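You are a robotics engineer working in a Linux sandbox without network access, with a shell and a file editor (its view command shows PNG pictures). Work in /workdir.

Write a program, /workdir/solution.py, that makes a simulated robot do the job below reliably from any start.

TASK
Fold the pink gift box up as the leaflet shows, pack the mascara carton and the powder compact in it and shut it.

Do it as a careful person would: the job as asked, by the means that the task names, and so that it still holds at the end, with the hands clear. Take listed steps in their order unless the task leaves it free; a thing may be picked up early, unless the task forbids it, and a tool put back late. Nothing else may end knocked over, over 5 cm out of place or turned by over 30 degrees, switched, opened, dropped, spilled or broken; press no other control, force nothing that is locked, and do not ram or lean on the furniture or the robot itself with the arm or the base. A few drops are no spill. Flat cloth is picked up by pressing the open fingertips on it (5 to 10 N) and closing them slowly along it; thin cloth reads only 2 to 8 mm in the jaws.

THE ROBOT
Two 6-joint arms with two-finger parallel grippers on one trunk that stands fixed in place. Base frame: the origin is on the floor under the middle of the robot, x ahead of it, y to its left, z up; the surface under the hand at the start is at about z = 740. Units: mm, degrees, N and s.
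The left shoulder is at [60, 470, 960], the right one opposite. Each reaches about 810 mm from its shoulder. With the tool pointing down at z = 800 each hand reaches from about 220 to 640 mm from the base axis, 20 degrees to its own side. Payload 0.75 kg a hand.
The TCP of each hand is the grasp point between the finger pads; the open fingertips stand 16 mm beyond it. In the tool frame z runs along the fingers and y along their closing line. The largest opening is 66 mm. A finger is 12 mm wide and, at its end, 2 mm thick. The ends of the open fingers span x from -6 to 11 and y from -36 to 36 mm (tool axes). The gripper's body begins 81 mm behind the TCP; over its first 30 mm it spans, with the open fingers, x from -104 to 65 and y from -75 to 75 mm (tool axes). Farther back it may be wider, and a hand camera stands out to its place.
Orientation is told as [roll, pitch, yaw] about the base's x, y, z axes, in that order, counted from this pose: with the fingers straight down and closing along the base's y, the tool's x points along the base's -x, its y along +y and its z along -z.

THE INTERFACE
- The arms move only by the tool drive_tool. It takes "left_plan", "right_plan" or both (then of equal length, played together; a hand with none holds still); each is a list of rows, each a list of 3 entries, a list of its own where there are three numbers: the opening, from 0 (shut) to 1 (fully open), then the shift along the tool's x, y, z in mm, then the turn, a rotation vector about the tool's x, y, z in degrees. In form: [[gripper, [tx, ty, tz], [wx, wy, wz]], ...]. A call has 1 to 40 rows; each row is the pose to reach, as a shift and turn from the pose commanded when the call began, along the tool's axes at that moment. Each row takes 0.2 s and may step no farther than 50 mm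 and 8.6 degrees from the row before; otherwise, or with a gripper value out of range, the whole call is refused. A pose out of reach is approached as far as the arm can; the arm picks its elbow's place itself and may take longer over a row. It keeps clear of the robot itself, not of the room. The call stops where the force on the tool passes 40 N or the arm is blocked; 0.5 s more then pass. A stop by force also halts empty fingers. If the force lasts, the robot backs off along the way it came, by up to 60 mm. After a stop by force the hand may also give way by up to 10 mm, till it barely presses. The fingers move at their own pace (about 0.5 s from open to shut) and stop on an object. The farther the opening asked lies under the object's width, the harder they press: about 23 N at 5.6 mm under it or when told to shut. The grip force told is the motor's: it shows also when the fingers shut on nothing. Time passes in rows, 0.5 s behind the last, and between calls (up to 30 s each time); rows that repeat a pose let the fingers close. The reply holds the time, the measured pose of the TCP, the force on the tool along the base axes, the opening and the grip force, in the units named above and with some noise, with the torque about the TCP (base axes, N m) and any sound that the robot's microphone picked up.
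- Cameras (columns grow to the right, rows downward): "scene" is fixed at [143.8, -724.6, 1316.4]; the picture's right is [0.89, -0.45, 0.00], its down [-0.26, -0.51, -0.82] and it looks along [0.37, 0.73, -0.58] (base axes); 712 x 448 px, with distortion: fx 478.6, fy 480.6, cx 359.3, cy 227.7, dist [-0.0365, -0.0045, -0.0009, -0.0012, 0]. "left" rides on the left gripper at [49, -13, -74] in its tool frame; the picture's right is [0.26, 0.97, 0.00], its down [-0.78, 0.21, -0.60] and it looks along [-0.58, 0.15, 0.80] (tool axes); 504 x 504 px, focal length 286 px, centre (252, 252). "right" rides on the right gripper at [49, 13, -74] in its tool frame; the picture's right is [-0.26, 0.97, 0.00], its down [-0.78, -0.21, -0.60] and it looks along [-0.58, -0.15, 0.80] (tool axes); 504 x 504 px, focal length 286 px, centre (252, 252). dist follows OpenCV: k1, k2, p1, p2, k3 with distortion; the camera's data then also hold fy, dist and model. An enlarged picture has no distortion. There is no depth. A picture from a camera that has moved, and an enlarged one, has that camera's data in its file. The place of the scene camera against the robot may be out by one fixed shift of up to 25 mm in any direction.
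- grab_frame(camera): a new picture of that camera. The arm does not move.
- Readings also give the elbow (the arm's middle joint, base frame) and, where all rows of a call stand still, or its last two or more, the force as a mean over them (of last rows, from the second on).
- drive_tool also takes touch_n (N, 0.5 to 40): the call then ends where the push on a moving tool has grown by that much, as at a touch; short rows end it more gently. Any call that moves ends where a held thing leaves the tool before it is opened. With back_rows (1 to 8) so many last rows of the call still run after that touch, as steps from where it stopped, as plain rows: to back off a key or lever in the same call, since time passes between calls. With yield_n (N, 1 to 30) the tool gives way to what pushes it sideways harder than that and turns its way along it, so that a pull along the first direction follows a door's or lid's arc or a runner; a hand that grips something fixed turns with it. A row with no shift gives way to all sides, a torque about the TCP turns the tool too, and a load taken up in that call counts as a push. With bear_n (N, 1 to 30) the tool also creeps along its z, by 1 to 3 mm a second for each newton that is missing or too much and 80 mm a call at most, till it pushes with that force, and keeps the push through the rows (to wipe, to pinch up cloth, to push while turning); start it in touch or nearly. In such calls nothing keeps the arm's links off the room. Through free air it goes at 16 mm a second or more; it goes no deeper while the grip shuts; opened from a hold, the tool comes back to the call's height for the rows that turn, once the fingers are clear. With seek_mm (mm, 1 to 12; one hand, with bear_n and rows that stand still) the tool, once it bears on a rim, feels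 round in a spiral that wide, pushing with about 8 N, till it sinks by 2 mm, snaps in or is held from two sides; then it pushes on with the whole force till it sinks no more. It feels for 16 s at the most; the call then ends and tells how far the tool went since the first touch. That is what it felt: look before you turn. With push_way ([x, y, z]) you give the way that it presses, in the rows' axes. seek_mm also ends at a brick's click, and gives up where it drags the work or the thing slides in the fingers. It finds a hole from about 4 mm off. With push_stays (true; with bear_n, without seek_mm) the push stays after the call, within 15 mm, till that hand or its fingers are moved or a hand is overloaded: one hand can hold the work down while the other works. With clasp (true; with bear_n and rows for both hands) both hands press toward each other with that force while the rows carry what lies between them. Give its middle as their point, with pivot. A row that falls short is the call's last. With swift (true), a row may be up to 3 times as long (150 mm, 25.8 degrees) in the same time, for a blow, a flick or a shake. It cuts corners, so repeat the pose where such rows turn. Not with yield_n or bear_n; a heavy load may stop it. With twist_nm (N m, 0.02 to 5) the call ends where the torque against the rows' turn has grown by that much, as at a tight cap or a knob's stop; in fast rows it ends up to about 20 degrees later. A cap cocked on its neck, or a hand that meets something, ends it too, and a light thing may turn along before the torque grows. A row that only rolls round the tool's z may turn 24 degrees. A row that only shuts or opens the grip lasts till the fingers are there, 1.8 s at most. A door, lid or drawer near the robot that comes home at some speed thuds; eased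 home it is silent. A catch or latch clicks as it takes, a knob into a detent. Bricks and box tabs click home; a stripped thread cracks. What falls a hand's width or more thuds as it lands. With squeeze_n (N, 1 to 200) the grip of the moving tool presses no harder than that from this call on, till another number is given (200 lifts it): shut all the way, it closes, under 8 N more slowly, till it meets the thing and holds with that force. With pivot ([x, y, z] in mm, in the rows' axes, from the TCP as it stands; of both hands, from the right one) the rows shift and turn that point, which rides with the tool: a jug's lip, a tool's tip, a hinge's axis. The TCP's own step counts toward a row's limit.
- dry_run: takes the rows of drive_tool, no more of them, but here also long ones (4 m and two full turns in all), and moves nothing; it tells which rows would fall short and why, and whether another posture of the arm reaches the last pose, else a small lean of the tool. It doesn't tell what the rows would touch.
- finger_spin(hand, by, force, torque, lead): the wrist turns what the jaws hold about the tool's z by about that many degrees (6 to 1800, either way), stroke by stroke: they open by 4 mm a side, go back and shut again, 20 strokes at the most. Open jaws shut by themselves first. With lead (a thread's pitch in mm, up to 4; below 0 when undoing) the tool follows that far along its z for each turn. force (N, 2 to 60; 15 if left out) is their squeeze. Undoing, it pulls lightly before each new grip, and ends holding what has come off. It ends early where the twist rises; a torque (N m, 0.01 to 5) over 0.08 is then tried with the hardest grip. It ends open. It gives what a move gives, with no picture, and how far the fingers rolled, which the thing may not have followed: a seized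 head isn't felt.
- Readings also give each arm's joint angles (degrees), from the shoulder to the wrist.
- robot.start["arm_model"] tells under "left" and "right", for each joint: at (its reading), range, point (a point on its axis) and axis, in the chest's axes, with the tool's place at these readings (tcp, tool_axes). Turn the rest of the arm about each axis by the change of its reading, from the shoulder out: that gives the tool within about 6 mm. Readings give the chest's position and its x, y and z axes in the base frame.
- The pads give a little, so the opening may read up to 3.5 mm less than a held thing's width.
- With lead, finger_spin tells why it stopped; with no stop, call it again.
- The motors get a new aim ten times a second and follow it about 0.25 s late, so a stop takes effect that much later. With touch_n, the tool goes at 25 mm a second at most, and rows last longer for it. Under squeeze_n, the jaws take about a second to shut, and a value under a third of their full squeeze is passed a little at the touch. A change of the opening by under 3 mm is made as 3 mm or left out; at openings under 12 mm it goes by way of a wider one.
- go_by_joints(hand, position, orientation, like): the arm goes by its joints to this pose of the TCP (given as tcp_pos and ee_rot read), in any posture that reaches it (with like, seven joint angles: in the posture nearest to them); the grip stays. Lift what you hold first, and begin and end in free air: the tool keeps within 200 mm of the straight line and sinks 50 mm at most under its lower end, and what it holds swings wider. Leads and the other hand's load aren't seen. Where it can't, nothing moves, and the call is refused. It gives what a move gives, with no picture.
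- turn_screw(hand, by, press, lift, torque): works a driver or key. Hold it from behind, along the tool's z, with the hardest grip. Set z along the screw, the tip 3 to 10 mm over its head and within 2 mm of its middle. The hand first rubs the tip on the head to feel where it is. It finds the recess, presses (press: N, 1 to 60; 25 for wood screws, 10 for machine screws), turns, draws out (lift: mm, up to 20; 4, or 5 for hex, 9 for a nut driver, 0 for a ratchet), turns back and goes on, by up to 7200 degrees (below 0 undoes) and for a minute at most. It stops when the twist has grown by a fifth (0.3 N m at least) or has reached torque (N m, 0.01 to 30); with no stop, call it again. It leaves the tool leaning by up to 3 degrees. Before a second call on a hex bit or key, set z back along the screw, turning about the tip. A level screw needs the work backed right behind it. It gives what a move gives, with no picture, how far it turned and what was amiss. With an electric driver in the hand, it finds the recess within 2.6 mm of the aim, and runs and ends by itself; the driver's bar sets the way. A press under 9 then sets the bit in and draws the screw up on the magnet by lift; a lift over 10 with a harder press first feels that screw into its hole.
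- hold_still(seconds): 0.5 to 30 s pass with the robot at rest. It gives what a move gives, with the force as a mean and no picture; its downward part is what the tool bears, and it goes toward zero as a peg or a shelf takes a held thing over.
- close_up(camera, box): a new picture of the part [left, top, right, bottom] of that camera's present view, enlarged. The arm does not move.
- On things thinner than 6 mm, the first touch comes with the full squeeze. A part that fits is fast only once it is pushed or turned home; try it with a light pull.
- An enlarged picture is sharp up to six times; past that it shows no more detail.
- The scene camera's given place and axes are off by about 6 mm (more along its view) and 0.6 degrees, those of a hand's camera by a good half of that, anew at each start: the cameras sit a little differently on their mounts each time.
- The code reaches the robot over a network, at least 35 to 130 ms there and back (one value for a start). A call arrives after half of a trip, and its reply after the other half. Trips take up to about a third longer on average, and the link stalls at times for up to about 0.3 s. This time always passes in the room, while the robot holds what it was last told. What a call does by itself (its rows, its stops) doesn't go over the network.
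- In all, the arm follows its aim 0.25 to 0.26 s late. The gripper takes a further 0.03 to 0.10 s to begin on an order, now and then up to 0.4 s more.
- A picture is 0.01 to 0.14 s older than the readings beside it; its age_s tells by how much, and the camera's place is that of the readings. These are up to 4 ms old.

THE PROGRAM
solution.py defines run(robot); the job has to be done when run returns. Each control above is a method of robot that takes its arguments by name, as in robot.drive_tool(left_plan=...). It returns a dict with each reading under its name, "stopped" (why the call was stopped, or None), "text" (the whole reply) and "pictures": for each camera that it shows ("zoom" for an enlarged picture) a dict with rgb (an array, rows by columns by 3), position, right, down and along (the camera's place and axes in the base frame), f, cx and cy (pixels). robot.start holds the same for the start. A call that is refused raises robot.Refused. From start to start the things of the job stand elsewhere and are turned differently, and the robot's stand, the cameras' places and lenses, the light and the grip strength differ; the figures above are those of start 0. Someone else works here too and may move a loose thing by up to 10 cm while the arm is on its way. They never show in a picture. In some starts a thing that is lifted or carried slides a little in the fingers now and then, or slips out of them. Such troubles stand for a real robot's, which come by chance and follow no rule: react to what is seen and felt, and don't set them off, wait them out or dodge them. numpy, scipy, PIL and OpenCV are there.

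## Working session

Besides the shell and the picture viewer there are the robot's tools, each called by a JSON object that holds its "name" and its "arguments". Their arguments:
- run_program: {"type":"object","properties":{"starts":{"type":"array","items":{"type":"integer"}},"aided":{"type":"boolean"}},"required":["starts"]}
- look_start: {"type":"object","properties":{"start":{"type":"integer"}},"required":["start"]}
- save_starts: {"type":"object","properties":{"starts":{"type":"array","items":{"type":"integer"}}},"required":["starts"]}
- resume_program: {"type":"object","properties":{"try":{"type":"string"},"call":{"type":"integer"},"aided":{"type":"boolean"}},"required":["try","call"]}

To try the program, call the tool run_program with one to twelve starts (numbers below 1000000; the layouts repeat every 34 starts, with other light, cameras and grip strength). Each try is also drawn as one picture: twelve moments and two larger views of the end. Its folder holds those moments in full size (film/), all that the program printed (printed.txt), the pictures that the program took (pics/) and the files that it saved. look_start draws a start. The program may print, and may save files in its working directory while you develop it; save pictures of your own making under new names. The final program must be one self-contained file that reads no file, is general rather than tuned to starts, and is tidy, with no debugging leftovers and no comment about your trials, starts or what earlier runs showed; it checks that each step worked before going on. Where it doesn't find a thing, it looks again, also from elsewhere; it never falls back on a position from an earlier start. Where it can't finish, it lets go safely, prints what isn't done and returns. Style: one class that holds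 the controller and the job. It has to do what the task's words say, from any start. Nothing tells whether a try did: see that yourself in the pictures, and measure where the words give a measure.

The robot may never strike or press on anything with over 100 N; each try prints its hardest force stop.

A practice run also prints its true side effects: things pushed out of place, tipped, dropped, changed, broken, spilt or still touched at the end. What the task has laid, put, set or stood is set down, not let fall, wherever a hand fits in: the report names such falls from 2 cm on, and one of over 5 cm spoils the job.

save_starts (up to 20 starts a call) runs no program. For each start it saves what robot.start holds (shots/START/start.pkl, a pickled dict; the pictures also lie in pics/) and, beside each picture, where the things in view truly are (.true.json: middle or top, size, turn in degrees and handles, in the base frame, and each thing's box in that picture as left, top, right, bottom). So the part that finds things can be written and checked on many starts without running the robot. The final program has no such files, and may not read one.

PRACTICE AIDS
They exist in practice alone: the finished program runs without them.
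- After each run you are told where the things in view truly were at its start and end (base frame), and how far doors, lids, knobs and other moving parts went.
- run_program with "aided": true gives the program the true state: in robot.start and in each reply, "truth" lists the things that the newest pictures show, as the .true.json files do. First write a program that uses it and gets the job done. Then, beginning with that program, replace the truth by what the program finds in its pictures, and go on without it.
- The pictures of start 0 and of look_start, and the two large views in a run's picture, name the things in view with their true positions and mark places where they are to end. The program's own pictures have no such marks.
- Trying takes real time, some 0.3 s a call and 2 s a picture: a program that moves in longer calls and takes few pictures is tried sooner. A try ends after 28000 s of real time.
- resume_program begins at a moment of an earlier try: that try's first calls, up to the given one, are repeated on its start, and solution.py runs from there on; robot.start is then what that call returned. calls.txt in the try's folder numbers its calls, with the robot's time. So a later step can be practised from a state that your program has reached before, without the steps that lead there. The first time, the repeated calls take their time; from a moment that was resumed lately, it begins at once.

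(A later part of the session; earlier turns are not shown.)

```bash
cd /workdir; cat src/40_fold.py dev/harness.py
```

```text
    # ---------------------------------------------------------------- poses at the box

    def put(self, point, stance, finger=0.0, frame=None):
        """The tool pose with the fingertips on a point of the box frame.

        The stance is the heading of the hand's camera side, the lean toward that side, and the lean to the left
        of it. `finger` picks a place to the left of the middle between the fingertips."""
        frame = self.box if frame is None else frame
        local = frame[:3, :3] @ turn(Z, stance[0]) @ turn(Y, stance[1]) @ turn(X, -stance[2])
        rotation = np.column_stack([local[:, 0], np.cross(local[:, 0], local[:, 2]), -local[:, 2]])
        return placed(carry(frame, point) - finger * local[:, 1], rotation)

    def against(self, name, angles, spot, stance, opening, finger=0.0, gap=0.0):
        """The tool pose that touches a panel's outer face near a spot, when the panels have these angles."""
        fold = folded(name, {**self.angles, **angles})
        target = self.put(carry(fold, (*spot, 0)), stance, finger)
        points = carry(inverse(self.box @ fold) @ target, finger_points(opening))
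        shape = np.array(PANELS[name][3])
        over = ((points[:, :2] > shape.min(0)) & (points[:, :2] < shape.max(0))).all(1)
        if finger:
            over &= np.linalg.norm(points - (*spot, 0), axis=1) < opening
        return pose(-(points[over, 2].max() + gap) * (self.box @ fold)[:3, 2]) @ target

    def way(self, *direction):
        return self.box[:3, :3] @ direction

    def go(self, hand, target, opening, clearance=75.0):
        """Rises clear of the box, goes over the target and comes down to it."""
        arm = self.arms[hand]

        def over(place):
            lowest = carry(place, finger_points(max(opening, arm.opening)))[:, 2].min()
            return pose(max(0.0, TABLE + clearance - lowest) * Z) @ place
        self.move(hand, over(arm.aim), step=15)
        if getattr(arm, 'adrift', False):
            self.anchor(hand)
        self.play({hand: self.swing(hand, over(target), opening)})
        self.move(hand, target, step=15)

    def hold(self, hand, spot, stance, opening=20.0, force=18.0):
        """Presses a spot of the blank down on the table."""
        target = self.put((*spot, BOARD + 5 * abs(np.sin(np.radians(stance[1])))), stance)
        self.go(hand, pose(8 * Z) @ target, opening)
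        self.play({hand: self.path(hand, [target], 3) + [(target, opening, -share * force * Z) for share in (0.5, 1)]})

    def leave(self, hand):
        self.move(hand, pose(10 * Z) @ self.arms[hand].aim, step=4)

    def finger_at(self, hand, stance, finger):
        """Where in the box frame the place is that `put` would have set on its point."""
        return carry(inverse(self.box) @ self.tool(hand) @ inverse(self.put((0, 0, 0), stance, finger)) @ self.box,
                     (0, 0, 0))

    def upright(self, hand, outward, tilt):
        """The stance, and the finger, that sets the inner face of an open finger against an edge facing outward."""
        facing = np.degrees(np.arctan2(outward[1], outward[0]))
        toward_shoulder = inverse(self.box)[:2, :2] @ (-1, SIDE[hand])
        sign = 1 if np.linalg.det([toward_shoulder, outward[:2]]) > 0 else -1
        if abs(outward[0]) > 0.7:
            sign = -sign
        return (facing - 90 * sign, 0, sign * tilt), sign * OPEN / 2

    def lift(self, hand, hinge, spot, angle=40.0, force=8.0):
        """Raises a flat panel by the friction of a finger that pushes against its free edge, so that it stays ajar."""
        outward, crease = (np.array([*PANELS[hinge][k], 0]) for k in (2, 1))
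        edge, inward = np.array([*spot, 0]), -self.way(*outward)
        stance, finger = self.upright(hand, outward, 5)
        at = lambda point: self.put(point, stance, finger)
        height = lambda: self.finger_at(hand, stance, finger)[2]
        self.go(hand, at(edge + 5 * outward + 6 * Z), OPEN)
        rows = self.path(hand, [at(edge + 5 * outward)], 3)
        self.play({hand: rows + [(rows[-1][0], OPEN, -3 * Z)]})
        table = height()
        self.play({hand: [(at(edge + away * outward + table * Z), OPEN, -2 * Z) for away in (3, 1, -1)]})
        for down in (2, 4, 6):
            self.play({hand: [(at(edge - outward + table * Z), OPEN, 3 * inward - down * Z)]})
            if height() < table + 1:
                break
        self.play({hand: [(at(edge - outward + table * Z), OPEN, force * inward)]})
        folds = [folded(hinge, {**self.angles, hinge: raised}) for raised in np.linspace(0, angle, 9)[1:]]
        self.play({hand: [(at(carry(fold, edge)), OPEN, -force * self.way(*(fold[:3, :3] @ outward))) for fold in folds]})
        self.move(hand, at(carry(folds[-1], edge + 8 * outward)), at(edge + 10 * outward + 25 * Z), step=6)

    def push_over(self, hand, hinge, spot, angle, wait, lean=(0, 0, 0)):
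        """Hooks a finger behind a panel that stands ajar, bends it to the angle and lets the crease take a set."""
        outward = np.array([*PANELS[hinge][2], 0])
        edge, first = np.array([*spot, 0]), self.angles[hinge]
        stance, finger = self.upright(hand, outward, 10)
        rows = []
        for raised in np.linspace(first, angle, int((angle - first) / 5) + 2):
            fold = folded(hinge, {**self.angles, hinge: raised})
            along = fold[:3, :3] @ outward
            below = unit(-Z - 0.25 * outward) if raised < 76 else -along
            tip = carry(fold, edge) + 11 * below
            tip = tip - below * min(0, tip[2] - 0.5) / below[2] if tip[2] < 0.5 else tip
            rows.append((self.put(tip, stance + np.interp(raised, (25, 80), (0, 1)) * np.array(lean), finger), OPEN, -np.interp(raised, (30, 60), (6, 0)) * self.way(*along)))
        self.go(hand, pose(self.way(*(8 * outward))) @ rows[0][0], OPEN, 30)
        self.move(hand, rows[0][0], step=3)
        self.play({hand: rows})
        self.report(hand, 'over')
        self.reply = self.robot.hold_still(seconds=wait)
        self.move(hand, *[row[0] for row in rows[:len(rows) // 3:-3]], step=12)
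        self.report(hand, 'done')

    def fold_ear(self, hand, name, stance, angle):
        sign, end = np.sign(PANELS[name][3][0])
        arc = [self.against(name, {name: turned}, (sign * 104, end * 110), stance, 0.0)
               for turned in np.linspace(self.angles[name] - 15, angle, 20)]
        self.go(hand, arc[0], 0.0)
        self.move(hand, *arc, step=8)
        self.report(hand, 'over')
        self.reply = self.robot.hold_still(seconds=5)
        self.move(hand, *arc[:6:-1], step=10)
        self.report(hand, 'done')

    def raise_front(self, hand):
        hook = lambda v, z, tilt: self.put((0, v, z), (0, 0, -tilt), -25)
        self.go(hand, hook(-186, 1.5, 38), 50.0, 30)
        self.move(hand, *[hook(v, z, 38) for v, z in ((-173, 1.5), (-167, 25), (-156, 45), (-140, 52))], step=6)
        self.move(hand, *[hook(-66.6 - 46 * np.cos(np.radians(a)) - 1.5, 46 * np.sin(np.radians(a)), np.interp(a, (45, 92), (38, 28))) for a in range(45, 95, 7)], step=6)
        self.report(hand, 'wall up')
        self.reply = self.robot.hold_still(seconds=4)
        self.move(hand, hook(-90, 42, 30), hook(-112, 32, 35), hook(-150, 60, 35), hook(-185, 100, 35), step=12)
        self.report(hand, 'let go')

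    def roll_front(self, hand, radius=51):
        """Rolls the inner wall over the front ears and pinches its tabs into the slots."""
        def row(wall, curl, tilt, opening=None):
            top = np.interp(curl, (0, 57, 88, 114, 142), (0, 40, 71, 92, 96))
            angles = {**self.angles, "front wall": wall, "wall top": top, "inner wall": curl - top}
            tip = carry(folded("inner wall", angles), (0, -121.6 - radius, 0))
            if opening is None:
                opening = float(np.clip((tip[1] + 69) / np.cos(np.radians(tilt)), 14, OPEN))
            return self.put(tip, (0, 0, -tilt), opening / 2), opening, 0 * Z

        curl = self.angles["wall top"] + self.angles["inner wall"]
        self.move(hand, row(35, curl, 45, 14)[0], opening=14, step=15)
        self.play({hand: [row(wall, np.interp(wall, (50, 88), (curl, 35)), np.interp(wall, (40, 88), (45, 30)), 14) for wall in np.linspace(38, 88, 12)]})
        self.play({hand: [row(89, curl, 25) for curl in range(40, 107, 6)]})
        self.report(hand, 'over')
        self.play({hand: [row(89, curl, np.interp(curl, (106, 160), (25, 0))) for curl in range(110, 161, 5)]})
        self.report(hand, 'down'); self.zoom(self.box[:3, 3])
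        self.mark('down')

    def press_ears(self, hand, lean=48):
        """Lays the open fingers on both back ears and draws them down, so that both sides stand upright."""
        rotation = self.put((0, 0, 0), (-90, -lean, 0))[:3, :3]
        at = lambda z: placed(carry(self.box, (0, 66, z)), rotation, np.array([-10.8, 0, -14]))
        self.go(hand, at(70), OPEN, 70)
        self.play({hand: [(at(z), OPEN, -down * Z) for z, down in ((67, 0), (64, 1), (62, 3), (62, 5))]})
        self.report(hand, 'on ears'); self.zoom(self.box[:3, 3])
        self.play({hand: [(at(z), opening, -down * Z) for z, opening, down in np.linspace((62, OPEN, 5), (47, 25, 18), 10)]})
        self.report(hand, 'pressed'); self.zoom(self.box[:3, 3])

    def take_front(self, hand):
        self.go(hand, self.put((0, -63.2, 26), (0, 0, 0)), 34.0)
        self.grip(hand, 0.0)

    def raise_lid(self, hand):
        """Takes the flap and raises the back wall by it, so that the lid stays slanting."""
        def at(wall):
            flap = np.interp(wall, (25, 58), (self.angles["flap"], 50))
            point = carry(folded("flap", {"back wall": wall, "lid": 0, "flap": flap}), (0, 263, BOARD / 2))
            return self.put(point, (0, 0, 90 - wall - flap))
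        self.go(hand, pose(-40 * at(0)[:3, 2]) @ at(0), 30.0)
        self.move(hand, at(0), step=8)
        self.grip(hand, 0.0)
        self.move(hand, *[at(wall) for wall in np.linspace(0, 58, 20)[1:]], step=12)
        self.reply = self.robot.hold_still(seconds=3)
        self.move(hand, *[at(wall) for wall in np.linspace(58, 34, 6)[1:]], step=15)
        self.grip(hand, 34.0)
        self.move(hand, pose(-45 * at(34)[:3, 2]) @ at(34), step=12)
        self.report(hand, 'let go')
        arc = [self.behind_lid(wall, 100) for wall in np.linspace(8, 93, 24)]
        self.move(hand, self.put((0, 310, 150), (0, 0, 30)), self.put((0, 310, 40), (0, 0, 45)), opening=14.0)
        self.move(hand, *arc, step=15)
        self.report(hand, 'upright')
        self.reply = self.robot.hold_still(seconds=4)
        self.move(hand, *arc[:4:-2], step=18)
        self.report(hand, 'let go')

    def behind_lid(self, wall, along):
        return self.against("lid", {"back wall": wall, "lid": 0}, (0, 121.5 + along), (0, 0, 45), 14.0, -7.0)

    def pack(self, hand, thing, width, spot, heading):
        self.go(hand, self.put((0, 0, 3), (0, 0, 0), frame=thing), min(OPEN, width + 22))
        self.grip(hand, 0.0, squeeze_n=8)
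        self.grip(hand, 0.0)
        self.say(hand, 'took %.1f' % self.reply[hand + '_gripper_force'])
        self.go(hand, self.put((*spot, 12), (heading, 0, 0)), 0.0, 75)
        self.move(hand, self.put((*spot, 5.5), (heading, 0, 0)), step=2)
        self.grip(hand, min(OPEN, width + 9), squeeze_n=200)
        self.move(hand, pose(75 * Z) @ self.arms[hand].aim, step=12)
        self.report(hand, 'packed')

    def close_lid(self, pusher, tucker):
        """Bends the lid over with one hand, and tucks the flap in with the other."""
        def on_lid(wall, lid, along=40.0):
            tip = carry(folded("lid", {"back wall": wall, "lid": lid}), (0, 121.5 + along, 0))
            tilt = np.interp(lid, (55, 75), (45, 35))
            opening = float(np.clip((70 - tip[1]) / np.cos(np.radians(tilt)), 14, OPEN))
            return self.put(tip, (0, 0, tilt), -opening / 2), opening, 0 * Z

        def on_flap(lid, flap, gap=0.0):
            return self.against("flap", {"back wall": 90, "lid": lid, "flap": flap}, (0, 269), (90, -48, 0), 0.0, gap=gap), 0.0, 0 * Z

        self.go(tucker, self.put((0, -80, 48), (90, -48, 0)), 0.0, 90)
        self.move(tucker, self.put((0, -71, 48), (90, -48, 0)), step=4)
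        self.report(tucker, 'stop')
        self.move(pusher, *[self.behind_lid(wall, np.interp(wall, (45, 88), (100, 40))) for wall in np.linspace(30, 90, 18)], step=12)
        self.report(pusher, 'upright'); self.zoom(carry(self.box, (0, 0, 60)), 300)
        self.play({pusher: [on_lid(90, lid) for lid in np.linspace(4, 32, 8)]})
        self.report(pusher, 'over')
        self.play({pusher: [on_lid(90, lid) for lid in np.linspace(36, 58, 7)]})
        self.report(pusher, 'over'); self.zoom(carry(self.box, (0, 0, 60)), 300)
        self.mark('over')
        flap = self.angles["flap"]
        self.move(tucker, self.put((0, -115, 70), (90, -48, 0)), self.put((0, -110, 135), (90, -48, 0)), on_flap(58, flap, 14)[0], step=12)
        self.play({tucker: [on_flap(58, angle) for angle in np.linspace(flap - 15, 108, 16)]})
        self.report(tucker, 'flap in'); self.zoom(carry(self.box, (0, 0, 60)), 300)
        lids = np.linspace(60, 74, 8)
        self.play({tucker: [on_flap(lid, 108) for lid in lids], pusher: [on_lid(90, lid) for lid in lids]})
        self.report(tucker, 'tucked'); self.zoom(carry(self.box, (0, 0, 60)), 300)
        self.mark('tucked')
        self.move(tucker, pose(self.way(0, -25, 15)) @ self.arms[tucker].aim, self.put((0, -75, 115), (90, -30, 0)), self.put((0, -40, 105), (90, -20, 0)), step=8)
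        self.report(tucker, 'above')
        self.play({tucker: [(self.put((0, -42, z), (90, -20, 0)), 0.0, -down * Z) for z, down in np.linspace((98, 0), (60, 10), 10)]})
        self.report(tucker, 'home'); self.zoom(carry(self.box, (0, 0, 60)), 300)
        self.reply = self.robot.hold_still(seconds=5)
        self.move(pusher, pose(self.way(0, 30, 40)) @ self.arms[pusher].aim, step=8)
        self.move(tucker, pose(60 * Z) @ self.arms[tucker].aim, step=6)
        self.report(tucker, 'free')

    def seat_tabs(self, hand):
        top = self.put((0, -57, 59), (90, -15, 0))
        self.go(hand, pose(6 * Z) @ top, 0.0)
        self.play({hand: [(top, 0.0, -down * Z) for down in np.linspace(0, 24, 8)]})
        self.report(hand, 'top')
        self.reply = self.robot.hold_still(seconds=4)
        self.leave(hand)
        self.report(hand, 'left top')
"""Practice only: joins src/*.py, and adds checkpoints and logging."""
import glob,pickle,os,sys,json,time,copy
def source(): return ''.join(open(f).read() for f in sorted(glob.glob('/workdir/src/*.py')))
exec(compile(source(),'job','exec'),globals())
np.set_printoptions(precision=1,suppress=True,linewidth=200)
T0=time.time()
class Counted:
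    def __init__(s,robot,n=0): s._r=robot; s.n=n; s.start=robot.start; s.Refused=robot.Refused; s.truth={}; s.note(robot.start)
    def note(s,r):
        for t in r.get('truth') or []: s.truth[t['name']]=dict(t,n=s.n)
    def __getattr__(s,a):
        def f(**kw):
            s.n+=1; r=getattr(s._r,a)(**kw); s.note(r)
            open('text.txt','a').write(f"#{s.n} {a} {r.get('text')}\n")
            if r.get('stopped'): print('STOP',s.n,r['stopped']); assert 'force' not in r['stopped']
            for k in r:
                if 'sound' in k or 'heard' in k: print('SOUND',s.n,k,r[k])
            return r
        return f
class Dev(GiftBoxJob):
    def mark(s,name):
        print('== mark',name,'call',s.robot.n,'t',s.reply['t'],'real %.0f'%(time.time()-T0),flush=True)
        d={k:v for k,v in s.__dict__.items() if k!='robot'}; d['_n']=s.robot.n
        pickle.dump(d,open(f'mark_{name}.pkl','wb'))
    @classmethod
    def resume(cls,robot,path):
        d=pickle.load(open(path,'rb')); s=cls.__new__(cls); s.robot=Counted(robot,d.pop('_n')); s.__dict__.update(d); return s
    def play(s,paths,**o):
        ok=super().play(paths,**o)
        with open('lag.pkl','ab') as f:
            for h in paths:
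                a=s.arms[h]; pickle.dump(dict(n=s.robot.n,h=h,qc=solve(a.chain,a.command,a.joints)[0],qd=a.joints,qm=s.read_joints(h),sl=a.sliding,push=a.push,F=s.reply[h+'_contact_force'],T=s.reply[h+'_torque']),f)
        return ok
    def true_box(s):
        t=s.robot.truth['pink gift box']; return on_table(*t['centre'][:2],t['yaw'])
    def truth(s,cam='scene'):
        if cam: s.robot.grab_frame(camera=cam)
        T=s.robot.truth; b=T['pink gift box']
        old=getattr(s,'_old',{}); s._old={k:t['now'] for k,t in T.items() if 'now' in t}
        return ' '.join('%s=%.1f'%(''.join(w[0] for w in k.split()[3:]) if len(k.split())>4 else k.split()[3],t['now']) for k,t in sorted(T.items()) if 'now' in t and t['n']==s.robot.n and abs(t['now']-old.get(k,0))>0.45)+' box %.0f %.0f %.0f %s'%(*b['centre'][:2],b['yaw'],b.get('tilt') or '')
    def zoom(s,point,size=260):
        p=s.robot.start['pictures'].get('scene') if not hasattr(s,'_sc') else s._sc
        u,v=project(p,camera_pose(p),np.array(point,float)); w=size*p['f']/np.linalg.norm(p['position']-point)
        return s.robot.close_up(camera='scene',box=[int(max(0,u-w*.8)),int(max(0,v-w/2)),int(min(712,u+w*.8)),int(min(448,v+w/2))])
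    def say(s,hand,txt='',part=TIP,end='\n'):
        f=lambda v:','.join('%.0f'%x for x in v)
        print(s.robot.n,hand[0],txt,'tip',f(carry(inverse(s.box)@s.tool(hand),part)),'err',f(s.box[:3,:3].T@s.error(hand,part)),'F',f(s.box[:3,:3].T@s.reply[hand+'_contact_force']),'w %.0f'%s.reply[hand+'_width'],end=end,flush=True)
    def sync(s):
        """box pose and angles from the truth"""
        T=s.robot.truth
        if not hasattr(s,'angles'): s.angles={k:0.0 for k in PANELS}
        b=s.true_box(); n=1 if b[0,0]<0 else -1
        s.box=s.off@b@np.diag([n,1,1,1.])
        for k,t in T.items():
            if 'now' in t:
                k=k[14:].replace('lid ','').replace('right','near' if n>0 else 'far').replace('left','far' if n>0 else 'near'); s.angles[k]=t['now']
    def report(s,hand,txt):
        s.say(hand,txt,end=' | '); print(s.truth(),flush=True); s.sync()
    def drag(s,hand,dx,dy):
        a=s.arms[hand]; d=np.array([dx,dy,0.]); s.move(hand,pose(d*1.03)@a.aim,step=6,push=-12*Z+6*unit(d))
        s.move(hand,pose(s.error(hand)*(1,1,0))@a.aim,push=-25*Z); s.report(hand,'dragged')
```

```bash
cd /workdir; ls runs/037_start31 runs/037_start31/pics | head -120; cat runs/037_start31/printed.txt
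```

```text
runs/037_start31:
calls.txt
film
film.png
lag.pkl
mark_flap.pkl
mark_over.pkl
mark_packed.pkl
mark_raised.pkl
mark_shut.pkl
mark_tucked.pkl
pics
printed.txt
solution.py
text.txt

runs/037_start31/pics:
370_scene.json
370_scene.png
375_scene.json
375_scene.png
378_scene.json
378_scene.png
387_scene.json
387_scene.png
390_scene.json
390_scene.png
395_scene.json
395_scene.png
398_scene.json
398_scene.png
417_right.json
417_right.png
418_scene.json
418_scene.png
424_scene.json
424_scene.png
427_scene.json
427_scene.png
445_right.json
445_right.png
446_scene.json
446_scene.png
452_scene.json
452_scene.png
455_scene.json
455_scene.png
473_right.json
473_right.png
474_scene.json
474_scene.png
484_right.json
484_right.png
485_scene.json
485_scene.png
495_right.json
495_right.png
496_scene.json
496_scene.png
502_scene.json
502_scene.png
505_scene.json
505_scene.png
510_scene.json
510_scene.png
522_scene.json
522_scene.png
534_scene.json
534_scene.png
535_zoom.json
535_zoom.png
541_scene.json
541_scene.png
552_scene.json
552_scene.png
555_scene.json
555_scene.png
558_scene.json
558_scene.png
560_scene.json
560_scene.png
565_scene.json
565_scene.png
567_scene.json
567_scene.png
568_zoom.json
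568_zoom.png
570_scene.json
570_scene.png
572_scene.json
572_scene.png
573_zoom.json
573_zoom.png
576_scene.json
576_scene.png
577_zoom.json
577_zoom.png
579_scene.json
579_scene.png
580_zoom.json
580_zoom.png
582_scene.json
582_scene.png
584_scene.json
584_scene.png
585_zoom.json
585_zoom.png
589_scene.json
589_scene.png
591_scene.json
591_scene.png
SOUND 318 heard click, click
318 l top tip 1,-59,59 err 1,-2,-0 F -5,4,28 w 0 | bw=-0.6 fw=89.5 iw=98.7 lbe=75.1 lfe=89.6 ls=88.7 rbe=77.7 rfe=89.6 rs=88.7 wt=80.5 box 387 85 -180 
321 l left top tip -0,-59,69 err -0,-2,0 F 2,0,-5 w 0 | bw=-0.1 box 386 85 -180 
330 r over tip -51,27,25 err 0,0,0 F 10,13,2 w 0 | iw=99.4 lbe=153.0 wt=81.0 box 386 85 -180 
333 r done tip -35,65,26 err 0,-1,1 F -10,-10,-3 w 0 | lbe=96.6 box 386 85 -180 
338 r over tip 50,28,24 err -2,1,-1 F 6,10,2 w 0 | lbe=91.1 rbe=152.9 box 386 85 -180 
341 r done tip 35,64,25 err -0,-0,0 F -7,-9,-4 w 0 | rbe=97.6 box 386 85 180 
360 r lifted tip -100,199,29 err 0,1,1 F 11,9,1 w 66 |  box 387 84 179 
366 r over tip -13,199,19 err -3,-1,4 F -4,-1,5 w 66 | llw=163.9 box 388 84 179 
369 r done tip -51,201,40 err 0,0,-1 F 8,4,1 w 66 | llw=96.8 box 387 84 179 
388 r lifted tip 100,197,27 err -1,-1,-1 F -1,-2,3 w 66 |  box 388 84 179 
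394 r over tip 12,199,16 err 2,-1,1 F 6,4,6 w 66 | rlw=169.1 box 388 85 179 
397 r done tip 53,202,40 err 1,0,-1 F -5,-6,-4 w 66 | rlw=99.7 box 387 85 179 
416 r lifted tip 0,266,28 err 0,-1,0 F -6,-6,-3 w 66 |  box 386 86 179 
427 r lifted tip 1,266,27 err 1,-1,-1 F -6,-6,-4 w 66 |  box 386 87 179 
438 r lifted tip -0,267,28 err -0,-0,0 F -6,-6,-3 w 66 |  box 386 87 179 
444 r over tip -1,208,52 err -1,4,-1 F 5,7,4 w 66 | lf=110.2 box 386 87 179 
447 r done tip 1,238,42 err 1,0,0 F 7,5,1 w 66 | lf=63.5 box 386 87 179 
452 r flap tip 2,300,90 err 2,0,-0 F -8,-4,-3 w 66 |  box 385 88 179 
== mark flap call 453 t 657.1 real 242
458 l took 8.0 tip -163,-114,-0 err 1,-2,-3 F 10,-5,2 w 35
464 l packed tip 1,32,82 err 1,1,1 F -0,0,-4 w 45 |  box 385 88 179 
470 l took 8.8 tip -22,-139,0 err -0,-2,-3 F -1,0,2 w 55
476 l packed tip 1,-18,81 err 1,2,1 F 0,0,-5 w 66 |  box 385 88 179 
483 l front tip -1,37,26 err 1,-1,-1 F 8,-9,-1 w 8 | iw=99.4 box 384 -12 179 
== mark packed call 484 t 713.2 real 281
494 r let go tip 1,210,166 err 1,0,1 F -0,-0,-4 w 34 | lf=58.4 box 383 -12 179 
497 r upright tip 1,66,152 err 1,0,0 F 5,6,1 w 14 | bw=87.1 lid=9.2 box 383 -12 179 
500 r let go tip 1,214,57 err 1,-1,-0 F -2,-2,3 w 14 | lid=0.6 box 383 -12 179 
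502 l open tip -2,-61,28 err -0,1,1 F 5,-6,2 w 34 | iw=98.5 box 383 -12 179 
== mark raised call 503 t 754.6 real 334
507 l stop tip -0,-72,47 err -0,-1,-1 F 4,-4,3 w 0 | bw=41.2 box 383 -12 179 
509 r upright tip -1,75,91 err -1,1,-1 F 5,5,3 w 14 | bw=88.8 lid=3.3 box 383 -12 179 
512 r over tip -3,59,82 err -3,1,2 F 5,6,6 w 33 | bw=90.5 fw=90.2 lid=28.4 rfe=90.1 box 384 -12 179 
514 r over tip -2,51,65 err -2,-1,3 F 5,6,5 w 51 | llw=86.8 lid=52.8 box 383 -11 179 
== mark over call 516 t 771.6 real 351
518 l flap in tip -2,-49,100 err -2,-1,1 F 5,-8,3 w 0 | bw=90.0 fw=89.6 lid=55.8 lf=101.8 rfe=89.6 box 383 -11 179 
521 l tucked tip -1,-58,64 err -1,-2,-2 F -0,-1,3 w 0 | bw=88.8 llw=87.4 lid=72.2 lf=99.2 box 383 -11 179 
== mark tucked call 523 t 781.3 real 365
524 l above tip 0,-40,105 err 0,-0,0 F 6,-7,1 w 0 | lid=72.9 lf=98.5 box 383 -11 179 
526 l home tip 2,-47,52 err 2,-5,-8 F -1,-0,11 w 0 | lbe=92.1 llw=88.2 ls=89.8 lid=94.2 lf=85.7 rbe=92.0 rs=89.8 box 383 -11 179 
531 l free tip -2,-45,121 err -2,-3,1 F 0,-0,-3 w 0 | bw=87.9 lbe=90.0 lid=94.7 lf=85.1 rbe=89.5 box 383 -11 179 
533 l later tip -2,-45,121 err -2,-3,1 F 0,-0,-3 w 0 |  box 383 -11 179 
== mark shut call 534 t 797.6 real 389
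```

View /workdir/pics/leaf.png

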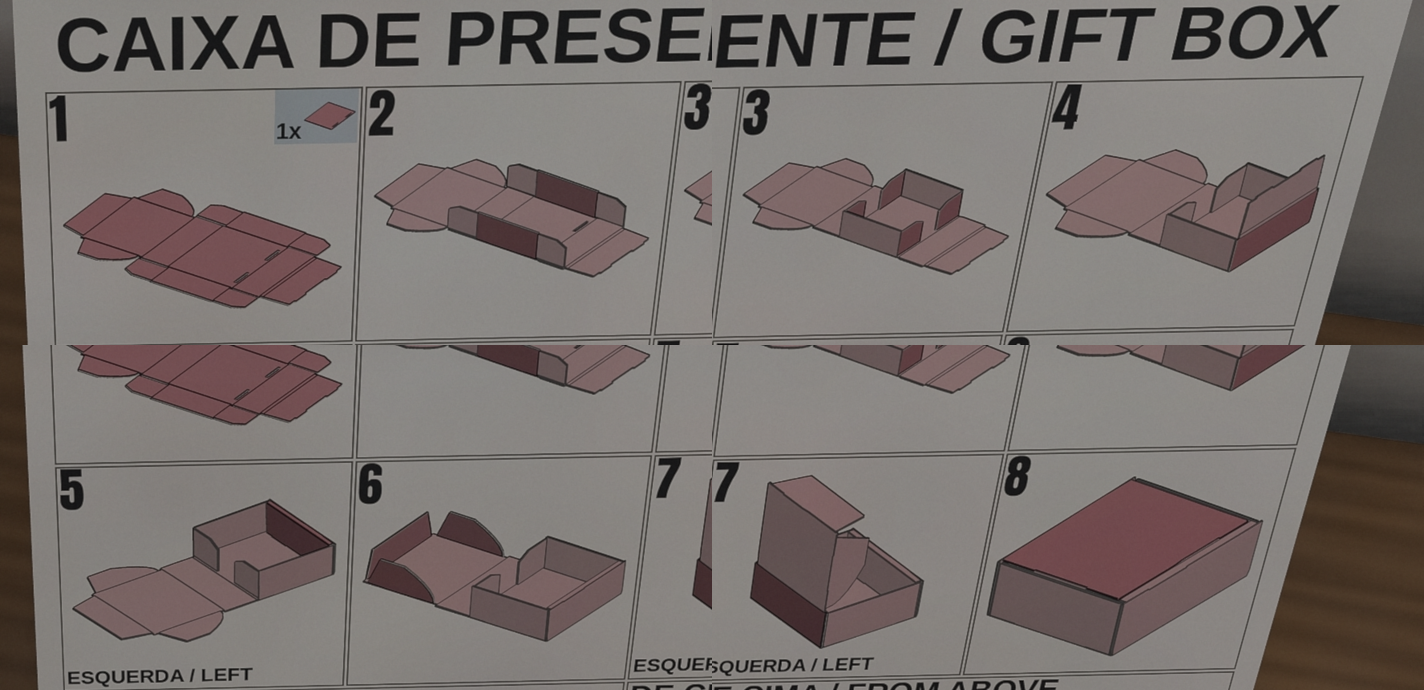

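View /workdir/runs/037_start31/film.png

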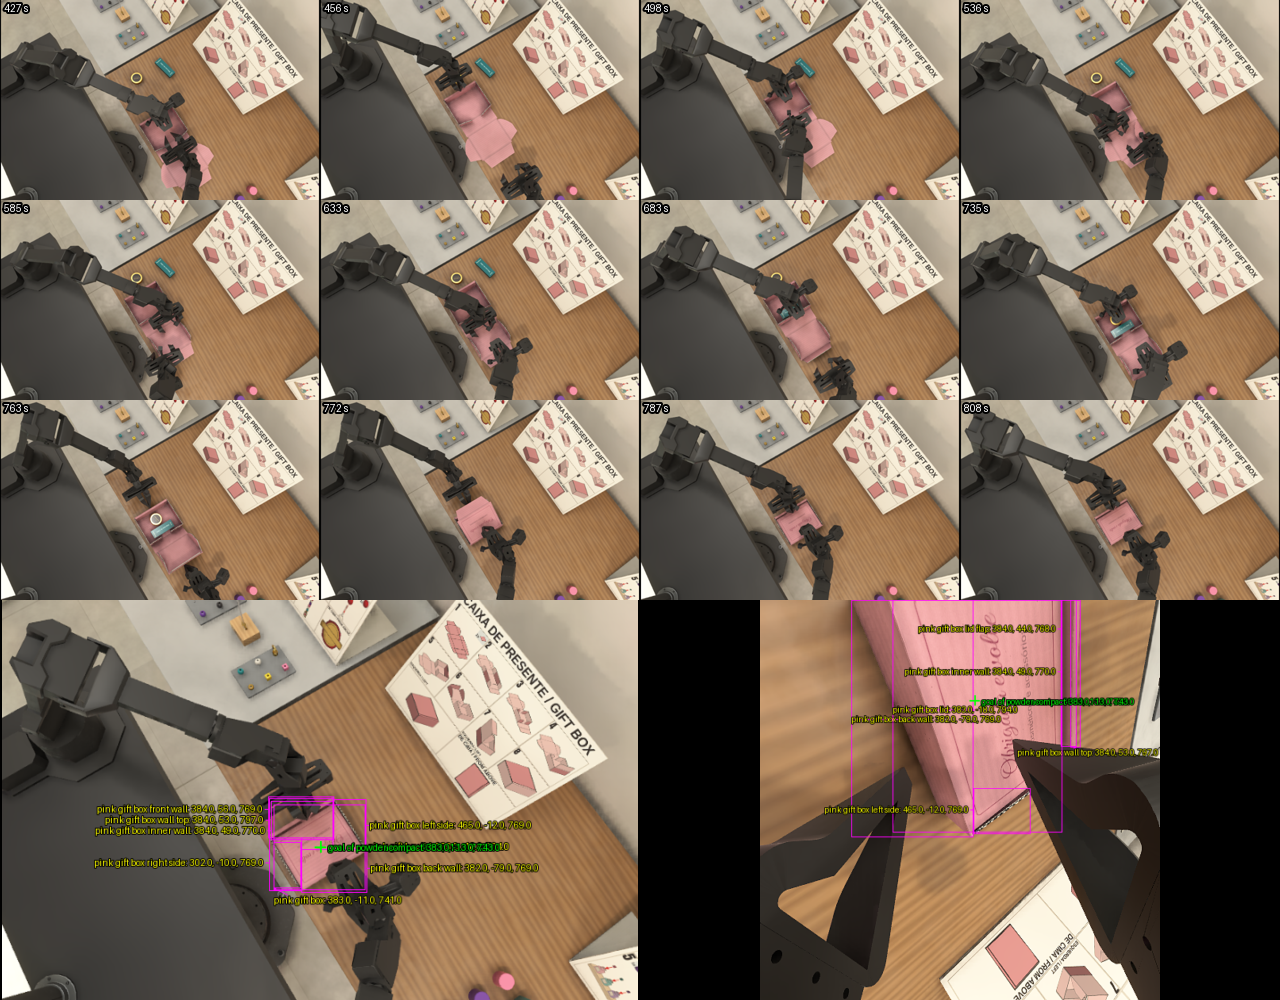

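```bash
cd /workdir; ls shots/31 shots/31/pics pics; cat shots/31/pics/*scene.true.json | head -c 5000; cat dev/plan.py dev/clear.py dev/p3.py; cat runs/016_start31/solution.py; cat runs/023_start31/solution.py
```

```text
pics:
f000.png
f004.png
f006.png
f008.png
f010.png
f013.png
f015.png
f017.png
f020.png
f022.png
f084.png
leaf.png
m.png
ov0.png
ov18.png
ov27.png
ov9.png
rect.png

shots/31:
pics
start.pkl

shots/31/pics:
000_left.json
000_left.png
000_left.true.json
000_right.json
000_right.png
000_right.true.json
000_scene.json
000_scene.png
000_scene.true.json
{"time_s": 0.0, "things": [{"name": "pink gift box", "centre": [386.0, -6.0, 741.0], "size": [163.0, 133.0, 3.0], "yaw": -179.0, "tilt": 0, "foot_top_z": [740.0, 743.0], "box": [301, 225, 404, 293]}, {"name": "mascara carton", "centre": [551.0, 197.0, 749.0], "size": [36.0, 105.0, 18.0], "yaw": 11.0, "tilt": 0, "foot_top_z": [740.0, 758.0], "box": [344, 129, 390, 175]}, {"name": "pink gift box inside", "top": [386.0, -8.0, 743.0], "size": [136.0, 96.0], "yaw": -179.0}, {"name": "powder compact", "centre": [409.0, 224.0, 749.0], "size": [56.0, 56.0, 18.0], "yaw": 161.0, "tilt": 0, "foot_top_z": [740.0, 758.0], "box": [290, 162, 317, 190]}, {"name": "pink gift box inner wall", "centre": [383.0, 149.0, 741.0], "handles": [[382.0, 169.0, 741.0]], "moves": "turns", "axis": [1.0, 0.02, 0.0], "pivot": [383.0, 122.0, 741.0], "now": -0.0, "shut_open": [90.0, 0.0], "box": [274, 183, 350, 243]}, {"name": "pink gift box wall top", "centre": [383.0, 119.0, 741.0], "moves": "turns", "axis": [1.0, 0.02, 0.0], "pivot": [383.0, 115.0, 741.0], "now": -0.0, "shut_open": [90.0, 0.0], "box": [287, 202, 352, 245]}, {"name": "pink gift box front wall", "centre": [384.0, 88.0, 741.0], "moves": "turns", "axis": [1.0, 0.02, 0.0], "pivot":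 [384.0, 60.0, 741.0], "now": -0.0, "shut_open": [90.0, 0.0], "box": [286, 203, 368, 268]}, {"name": "pink gift box back wall", "centre": [388.0, -100.0, 741.0], "moves": "turns", "axis": [-1.0, -0.02, 0.0], "pivot": [387.0, -73.0, 741.0], "now": -0.0, "shut_open": [90.0, 0.0], "box": [355, 278, 420, 344]}, {"name": "pink gift box right side", "centre": [277.0, -8.0, 741.0], "moves": "turns", "axis": [-0.02, 1.0, 0.0], "pivot": [304.0, -8.0, 741.0], "now": -0.0, "shut_open": [90.0, 0.0], "box": [279, 269, 315, 310]}, {"name": "pink gift box right back ear", "centre": [279.0, -101.0, 741.0], "handles": [[283.0, -123.0, 741.0]], "moves": "turns", "axis": [-1.0, -0.02, 0.0], "pivot": [277.0, -72.0, 741.0], "now": 0.0, "shut_open": [90.0, 0.0]}, {"name": "pink gift box right front ear", "centre": [275.0, 84.0, 741.0], "handles": [[279.0, 107.0, 741.0]], "moves": "turns", "axis": [1.0, 0.02, 0.0], "pivot": [275.0, 55.0, 741.0], "now": -0.0, "shut_open": [90.0, 0.0], "box": [268, 246, 300, 284]}, {"name": "pink gift box left front ear", "centre": [493.0, 89.0, 741.0], "handles": [[482.0, 111.0, 741.0]], "moves": "turns", "axis": [1.0, 0.02, 0.0], "pivot": [494.0, 59.0, 741.0], "now": -0.0, "shut_open": [90.0, 0.0], "box": [354, 192, 389, 225]}, {"name": "pink gift box lid", "centre": [390.0, -189.0, 741.0], "moves": "turns", "axis": [-1.0, -0.02, 0.0], "pivot": [388.0, -128.0, 741.0], "now": -0.0, "shut_open": [90.0, 0.0], "box": [357, 302, 454, 401]}, {"name": "pink gift box left side", "centre": [495.0, -4.0, 741.0], "moves": "turns", "axis": [0.02, -1.0, 0.0], "pivot": [467.0, -4.0, 741.0], "now": -0.0, "shut_open": [90.0, 0.0], "box": [369, 212, 425, 277]}, {"name": "pink gift box left back ear", "centre": [497.0, -96.0, 741.0], "handles": [[486.0, -119.0, 741.0]], "moves":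 "turns", "axis": [-1.0, -0.02, 0.0], "pivot": [497.0, -67.0, 741.0], "now": 0.0, "shut_open": [90.0, 0.0], "box": [405, 262, 438, 300]}, {"name": "pink gift box right lid wing", "centre": [292.0, -194.0, 741.0], "handles": [[274.0, -208.0, 741.0]], "moves": "turns", "axis": [-0.02, 1.0, 0.0], "pivot": [313.0, -191.0, 741.0], "now": 0.0, "shut_open": [90.0, 0.0], "box": [360, 359, 387, 404]}]}"""Offline: plays the job's rows on an ideal robot and reports reach and clearances."""
import sys; sys.path.insert(0,'/workdir/dev')
from harness import *
import clear
class Ideal(Dev):
    def __init__(s,start=31,box=(410,0,180)):
        st=pickle.load(open(f'/workdir/shots/{start}/start.pkl','rb'))
        class R:
            start=st; n=0
            def __getattr__(r,a): return lambda **k: st
        GiftBoxJob.__init__(s,R())
        s.box=on_table(*box); s.angles={k:0.0 for k in PANELS}; s.worst={}
        for h in HANDS:
            a=s.arms[h]; a.joints=s.joints_for(h,s.rest(h),a.chain.at)[0]; a.aim=s.rest(h)
    def note(s,k,v,info=''):
        if v<s.worst.get(k,(1e9,))[0]: s.worst[k]=(v,info)
    def play(s,paths,**o):
        for k in range(max(len(p) for p in paths.values())):
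            for h,p in paths.items():
                t,w,f=p[min(k,len(p)-1)]; a=s.arms[h]
                q,miss=s.joints_for(h,t,a.joints); s.note('jstep',-np.abs(q-a.joints).max(),h[0]); a.joints,a.aim,a.opening=q,t,w
                _,P,_=forward(a.chain,q)
                s.note('reach',598-np.linalg.norm(P[4]-P[1])-miss,h[0]); r=np.minimum(q-a.chain.range[:,0],a.chain.range[:,1]-q); s.note('range',r.min(),h[0]+str(r.argmin()+1)); s.note('j5',abs(q[4]),h[0])
            if k%2: continue
            C={h:clear.cloud(h,s.arms[h].aim,s.arms[h].opening) for h in HANDS}
            d,p=clear.gap(C['left'],C['right']); s.note('hands',d,np.round(carry(inverse(s.box),p)))
            for h in paths:
                Bd=clear.cloud(h,s.arms[h].aim,0,False); s.note('body z',Bd[:,2].min()-TABLE,h[0])
                c=C[h]; s.note('platform',np.linalg.norm(np.c_[np.maximum(c[:,0]-170,0),np.maximum(c[:,2]-833,0)],axis=1).min(),h[0])
                s.note('leaflet x',-(c[:,0]-0.36*(c[:,2]-TABLE)).max(),h[0])
        return True
    def report(s,hand,txt):
        print(txt,' '.join(f'{k}={v[0]:.0f}{v[1]}' for k,v in s.worst.items())); s.worst={}
    def say(s,*a,**k): pass
    def mark(s,n): s.report(None,'== '+n)
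"""Offline clearance model of the hands."""
import numpy as np
from scipy.spatial import cKDTree
def slab(lo,hi,d=6):
    g=[np.linspace(a,b,max(2,int((b-a)/d)+1)) for a,b in zip(lo,hi)]
    P=np.stack(np.meshgrid(*g,indexing='ij'),-1).reshape(-1,3)
    return P[((P==lo)|(P==hi)).any(1)]
def finger(w,sg):
    P=[]
    for z in np.arange(16,-66,-3.):
        t=16-z; x0,x1=-1.8-0.3*t,8.5+0.23*t
        o=np.interp(z,[-65,-60,-34,-14,16],[27,27,21,13,1.5]); i=0.07*t
        for x in np.linspace(x0,x1,5):
            for y in np.linspace(i,max(o,i+1),3): P.append((x,sg*(w/2+y),z))
    return np.array(P)
def body(hand):
    sg=-1 if hand=='left' else 1
    P=[slab((-30,-75,-100),(30,75,-68)),slab((-104,-24,-135),(-55,24,-85)),slab((-60,-15,-135),(-30,15,-100)),slab((30,sg*13-20,-100),(65,sg*13+20,-62)),slab((-35,-35,-215),(35,35,-100),10)]
    return np.vstack(P)
BODY={h:body(h) for h in('left','right')}
def cloud(hand,T,w,fingers=True):
    P=np.vstack([BODY[hand],finger(w,1),finger(w,-1)]) if fingers else BODY[hand]
    return P@T[:3,:3].T+T[:3,3]
def gap(A,B):
    d,i=cKDTree(B).query(A); k=d.argmin(); return d[k],A[k]
from plan import *
for y in(20,):
    j=Ideal(box=(385,y,180)); j.zoom=lambda *a:0; j.angles['flap']=60; print(y)
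    j.pack('left',on_table(551,197,191),36,(0,31),0); j.pack('left',on_table(409,224,180),56,(0,-20),90)
    j.take_front('left'); j.raise_lid('right'); j.grip('left',34); j.close_lid('right','left')
import sys; sys.path.insert(0,'/workdir/dev')
from harness import *
def run(robot):
    j=Dev.resume(robot,'/workdir/runs/007_start31/mark_cal.pkl')
    for h in HANDS: j.arms[h].strain=np.zeros(6)
    j.off=pose((384.2-386,-3.2+6,0)); j.truth(); j.sync()
    j.hold('left',(0,-50),(90,-32,0)); j.report('left','hold'); j.mark('h')
    self=j; hand='right'; name='far side'; sign=-1
    for lean,tilt,down,force in ((27,8,2,9),(27,8,6,9),(27,15,6,9)):
        print('TRY',lean,tilt,down,force)
        stance, finger = (-90, -lean, sign * tilt), sign * OPEN / 2
        part=inverse(j.put((0,0,0),stance,finger))@j.box[:,3]; part=part[:3]
        outward=np.array([-1,0,0]); start=np.array([-136.4,50,5 * abs(np.sin(np.radians(stance[1])))])
        self.go(hand, self.put(start + 7 * outward + 10 * Z, stance, finger), OPEN); j.say(hand,'above',part)
        self.move(hand, self.put(start + 7 * outward, stance, finger), step=3); j.say(hand,'down',part)
        for away in (7, 5, 3, 1, 0):
            j.play({hand:[(self.put(start + away * outward, stance, finger), OPEN, -down * Z)]}); j.say(hand,str(away),part)
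        for share in (0.3, 0.6, 1):
            j.play({hand:[(j.arms[hand].aim, OPEN, -down * Z- share * force * self.way(*outward))]}); j.say(hand,str(share),part)
        j.robot.grab_frame(camera='right')
        for raised in (0,2,4,7,10,15):
            fold = folded(name, {name: raised})
            j.play({hand:[(self.put(carry(fold, (*start[:2], 0)) + start[2] * Z, stance, finger), OPEN,-force * self.way(*(fold[:3, :3] @ outward)))]}); j.say(hand,'a%d'%raised,part)
        print(j.truth('right')); j.sync()
        self.move(hand, self.put(start + 15 * outward+20*Z, stance, finger), step=5)
        if j.angles[name]>5: break
import sys; sys.path.insert(0,'/workdir/dev')
from harness import *
def run(robot):
    self=j=Dev.resume(robot,'/workdir/runs/016_start31/mark_h.pkl')
    hand='right'; hinge='far side'; sign=-1; spot=(-136.4,50)
    a=j.arms['left']; j.move('left',pose((0,-105,0))@a.aim,step=6,push=-12*Z-6*Y); j.truth(); j.sync()
    j.move('left',pose(j.error('left')*(1,1,0))@a.aim,push=-25*Z); print(j.truth()); j.sync(); j.mark('h')
    for angle,force,step,tilt in ((14,6,3,4),(14,9,3,4),(14,6,7,4),(14,9,7,4),(14,6,3,12),(14,9,3,12),(14,6,3,-6),(14,9,3,-6),(40,8,5,4)):
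        print('TRY',angle,force,step,tilt)
        stance, finger = (-90, 0, sign * tilt), sign * OPEN / 2
        outward, crease = (np.array([*PANELS[hinge][k], 0]) for k in (2, 1))
        edge, sole = np.array([*spot, 0]), 5 * abs(np.sin(np.radians(stance[1]))) * Z
        if tilt<0: sole=sole+max(0,-66*np.sin(np.radians(tilt))-3)*0*Z
        length, inward = (edge - crease) @ outward, -self.way(*outward)
        at = lambda point: self.put(point + sole, stance, finger)
        def show():
            p=self.finger_at(hand, stance, finger) - sole - edge; print('(%.1f %.1f)'%(p@outward,p[2]),end=' ')
        if tilt<0: continue
        self.go(hand, at(edge + 5 * outward + 6 * Z), OPEN, 10)
        rows = self.path(hand, [at(edge + 5 * outward)], 3)
        self.play({hand: rows + [(rows[-1][0], OPEN, -2 * Z)]}); show()
        for away in (2,0,-1):
            self.play({hand:[(at(edge + away * outward), OPEN, -1*Z)]}); show()
        for f in (3,force):
            self.play({hand:[(at(edge - outward-0.5*Z), OPEN, f*inward)]}); show()
        rows=[]
        for height in np.linspace(0, np.radians(angle) * length, int(np.radians(angle) * length/step)+2)[1:]:
            fold = folded(hinge, {**self.angles, hinge: np.degrees(height / length)})
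            rows.append((at(carry(fold, edge)), OPEN, -force * self.way(*(fold[:3, :3] @ outward))))
        self.play({hand:rows})
        arm = self.finger_at(hand, stance, finger) - sole - crease - BOARD / 2 * Z
        print('\n  end %.1f/%.0f' % (np.hypot(arm @ outward, arm[2]) - length, np.degrees(np.arctan2(arm[2], arm @ outward))), j.truth())
        j.move(hand,pose(j.way(-10,0,4))@j.arms[hand].aim,step=5); print('  rest',j.truth()); j.sync()
    j.mark('a')
```

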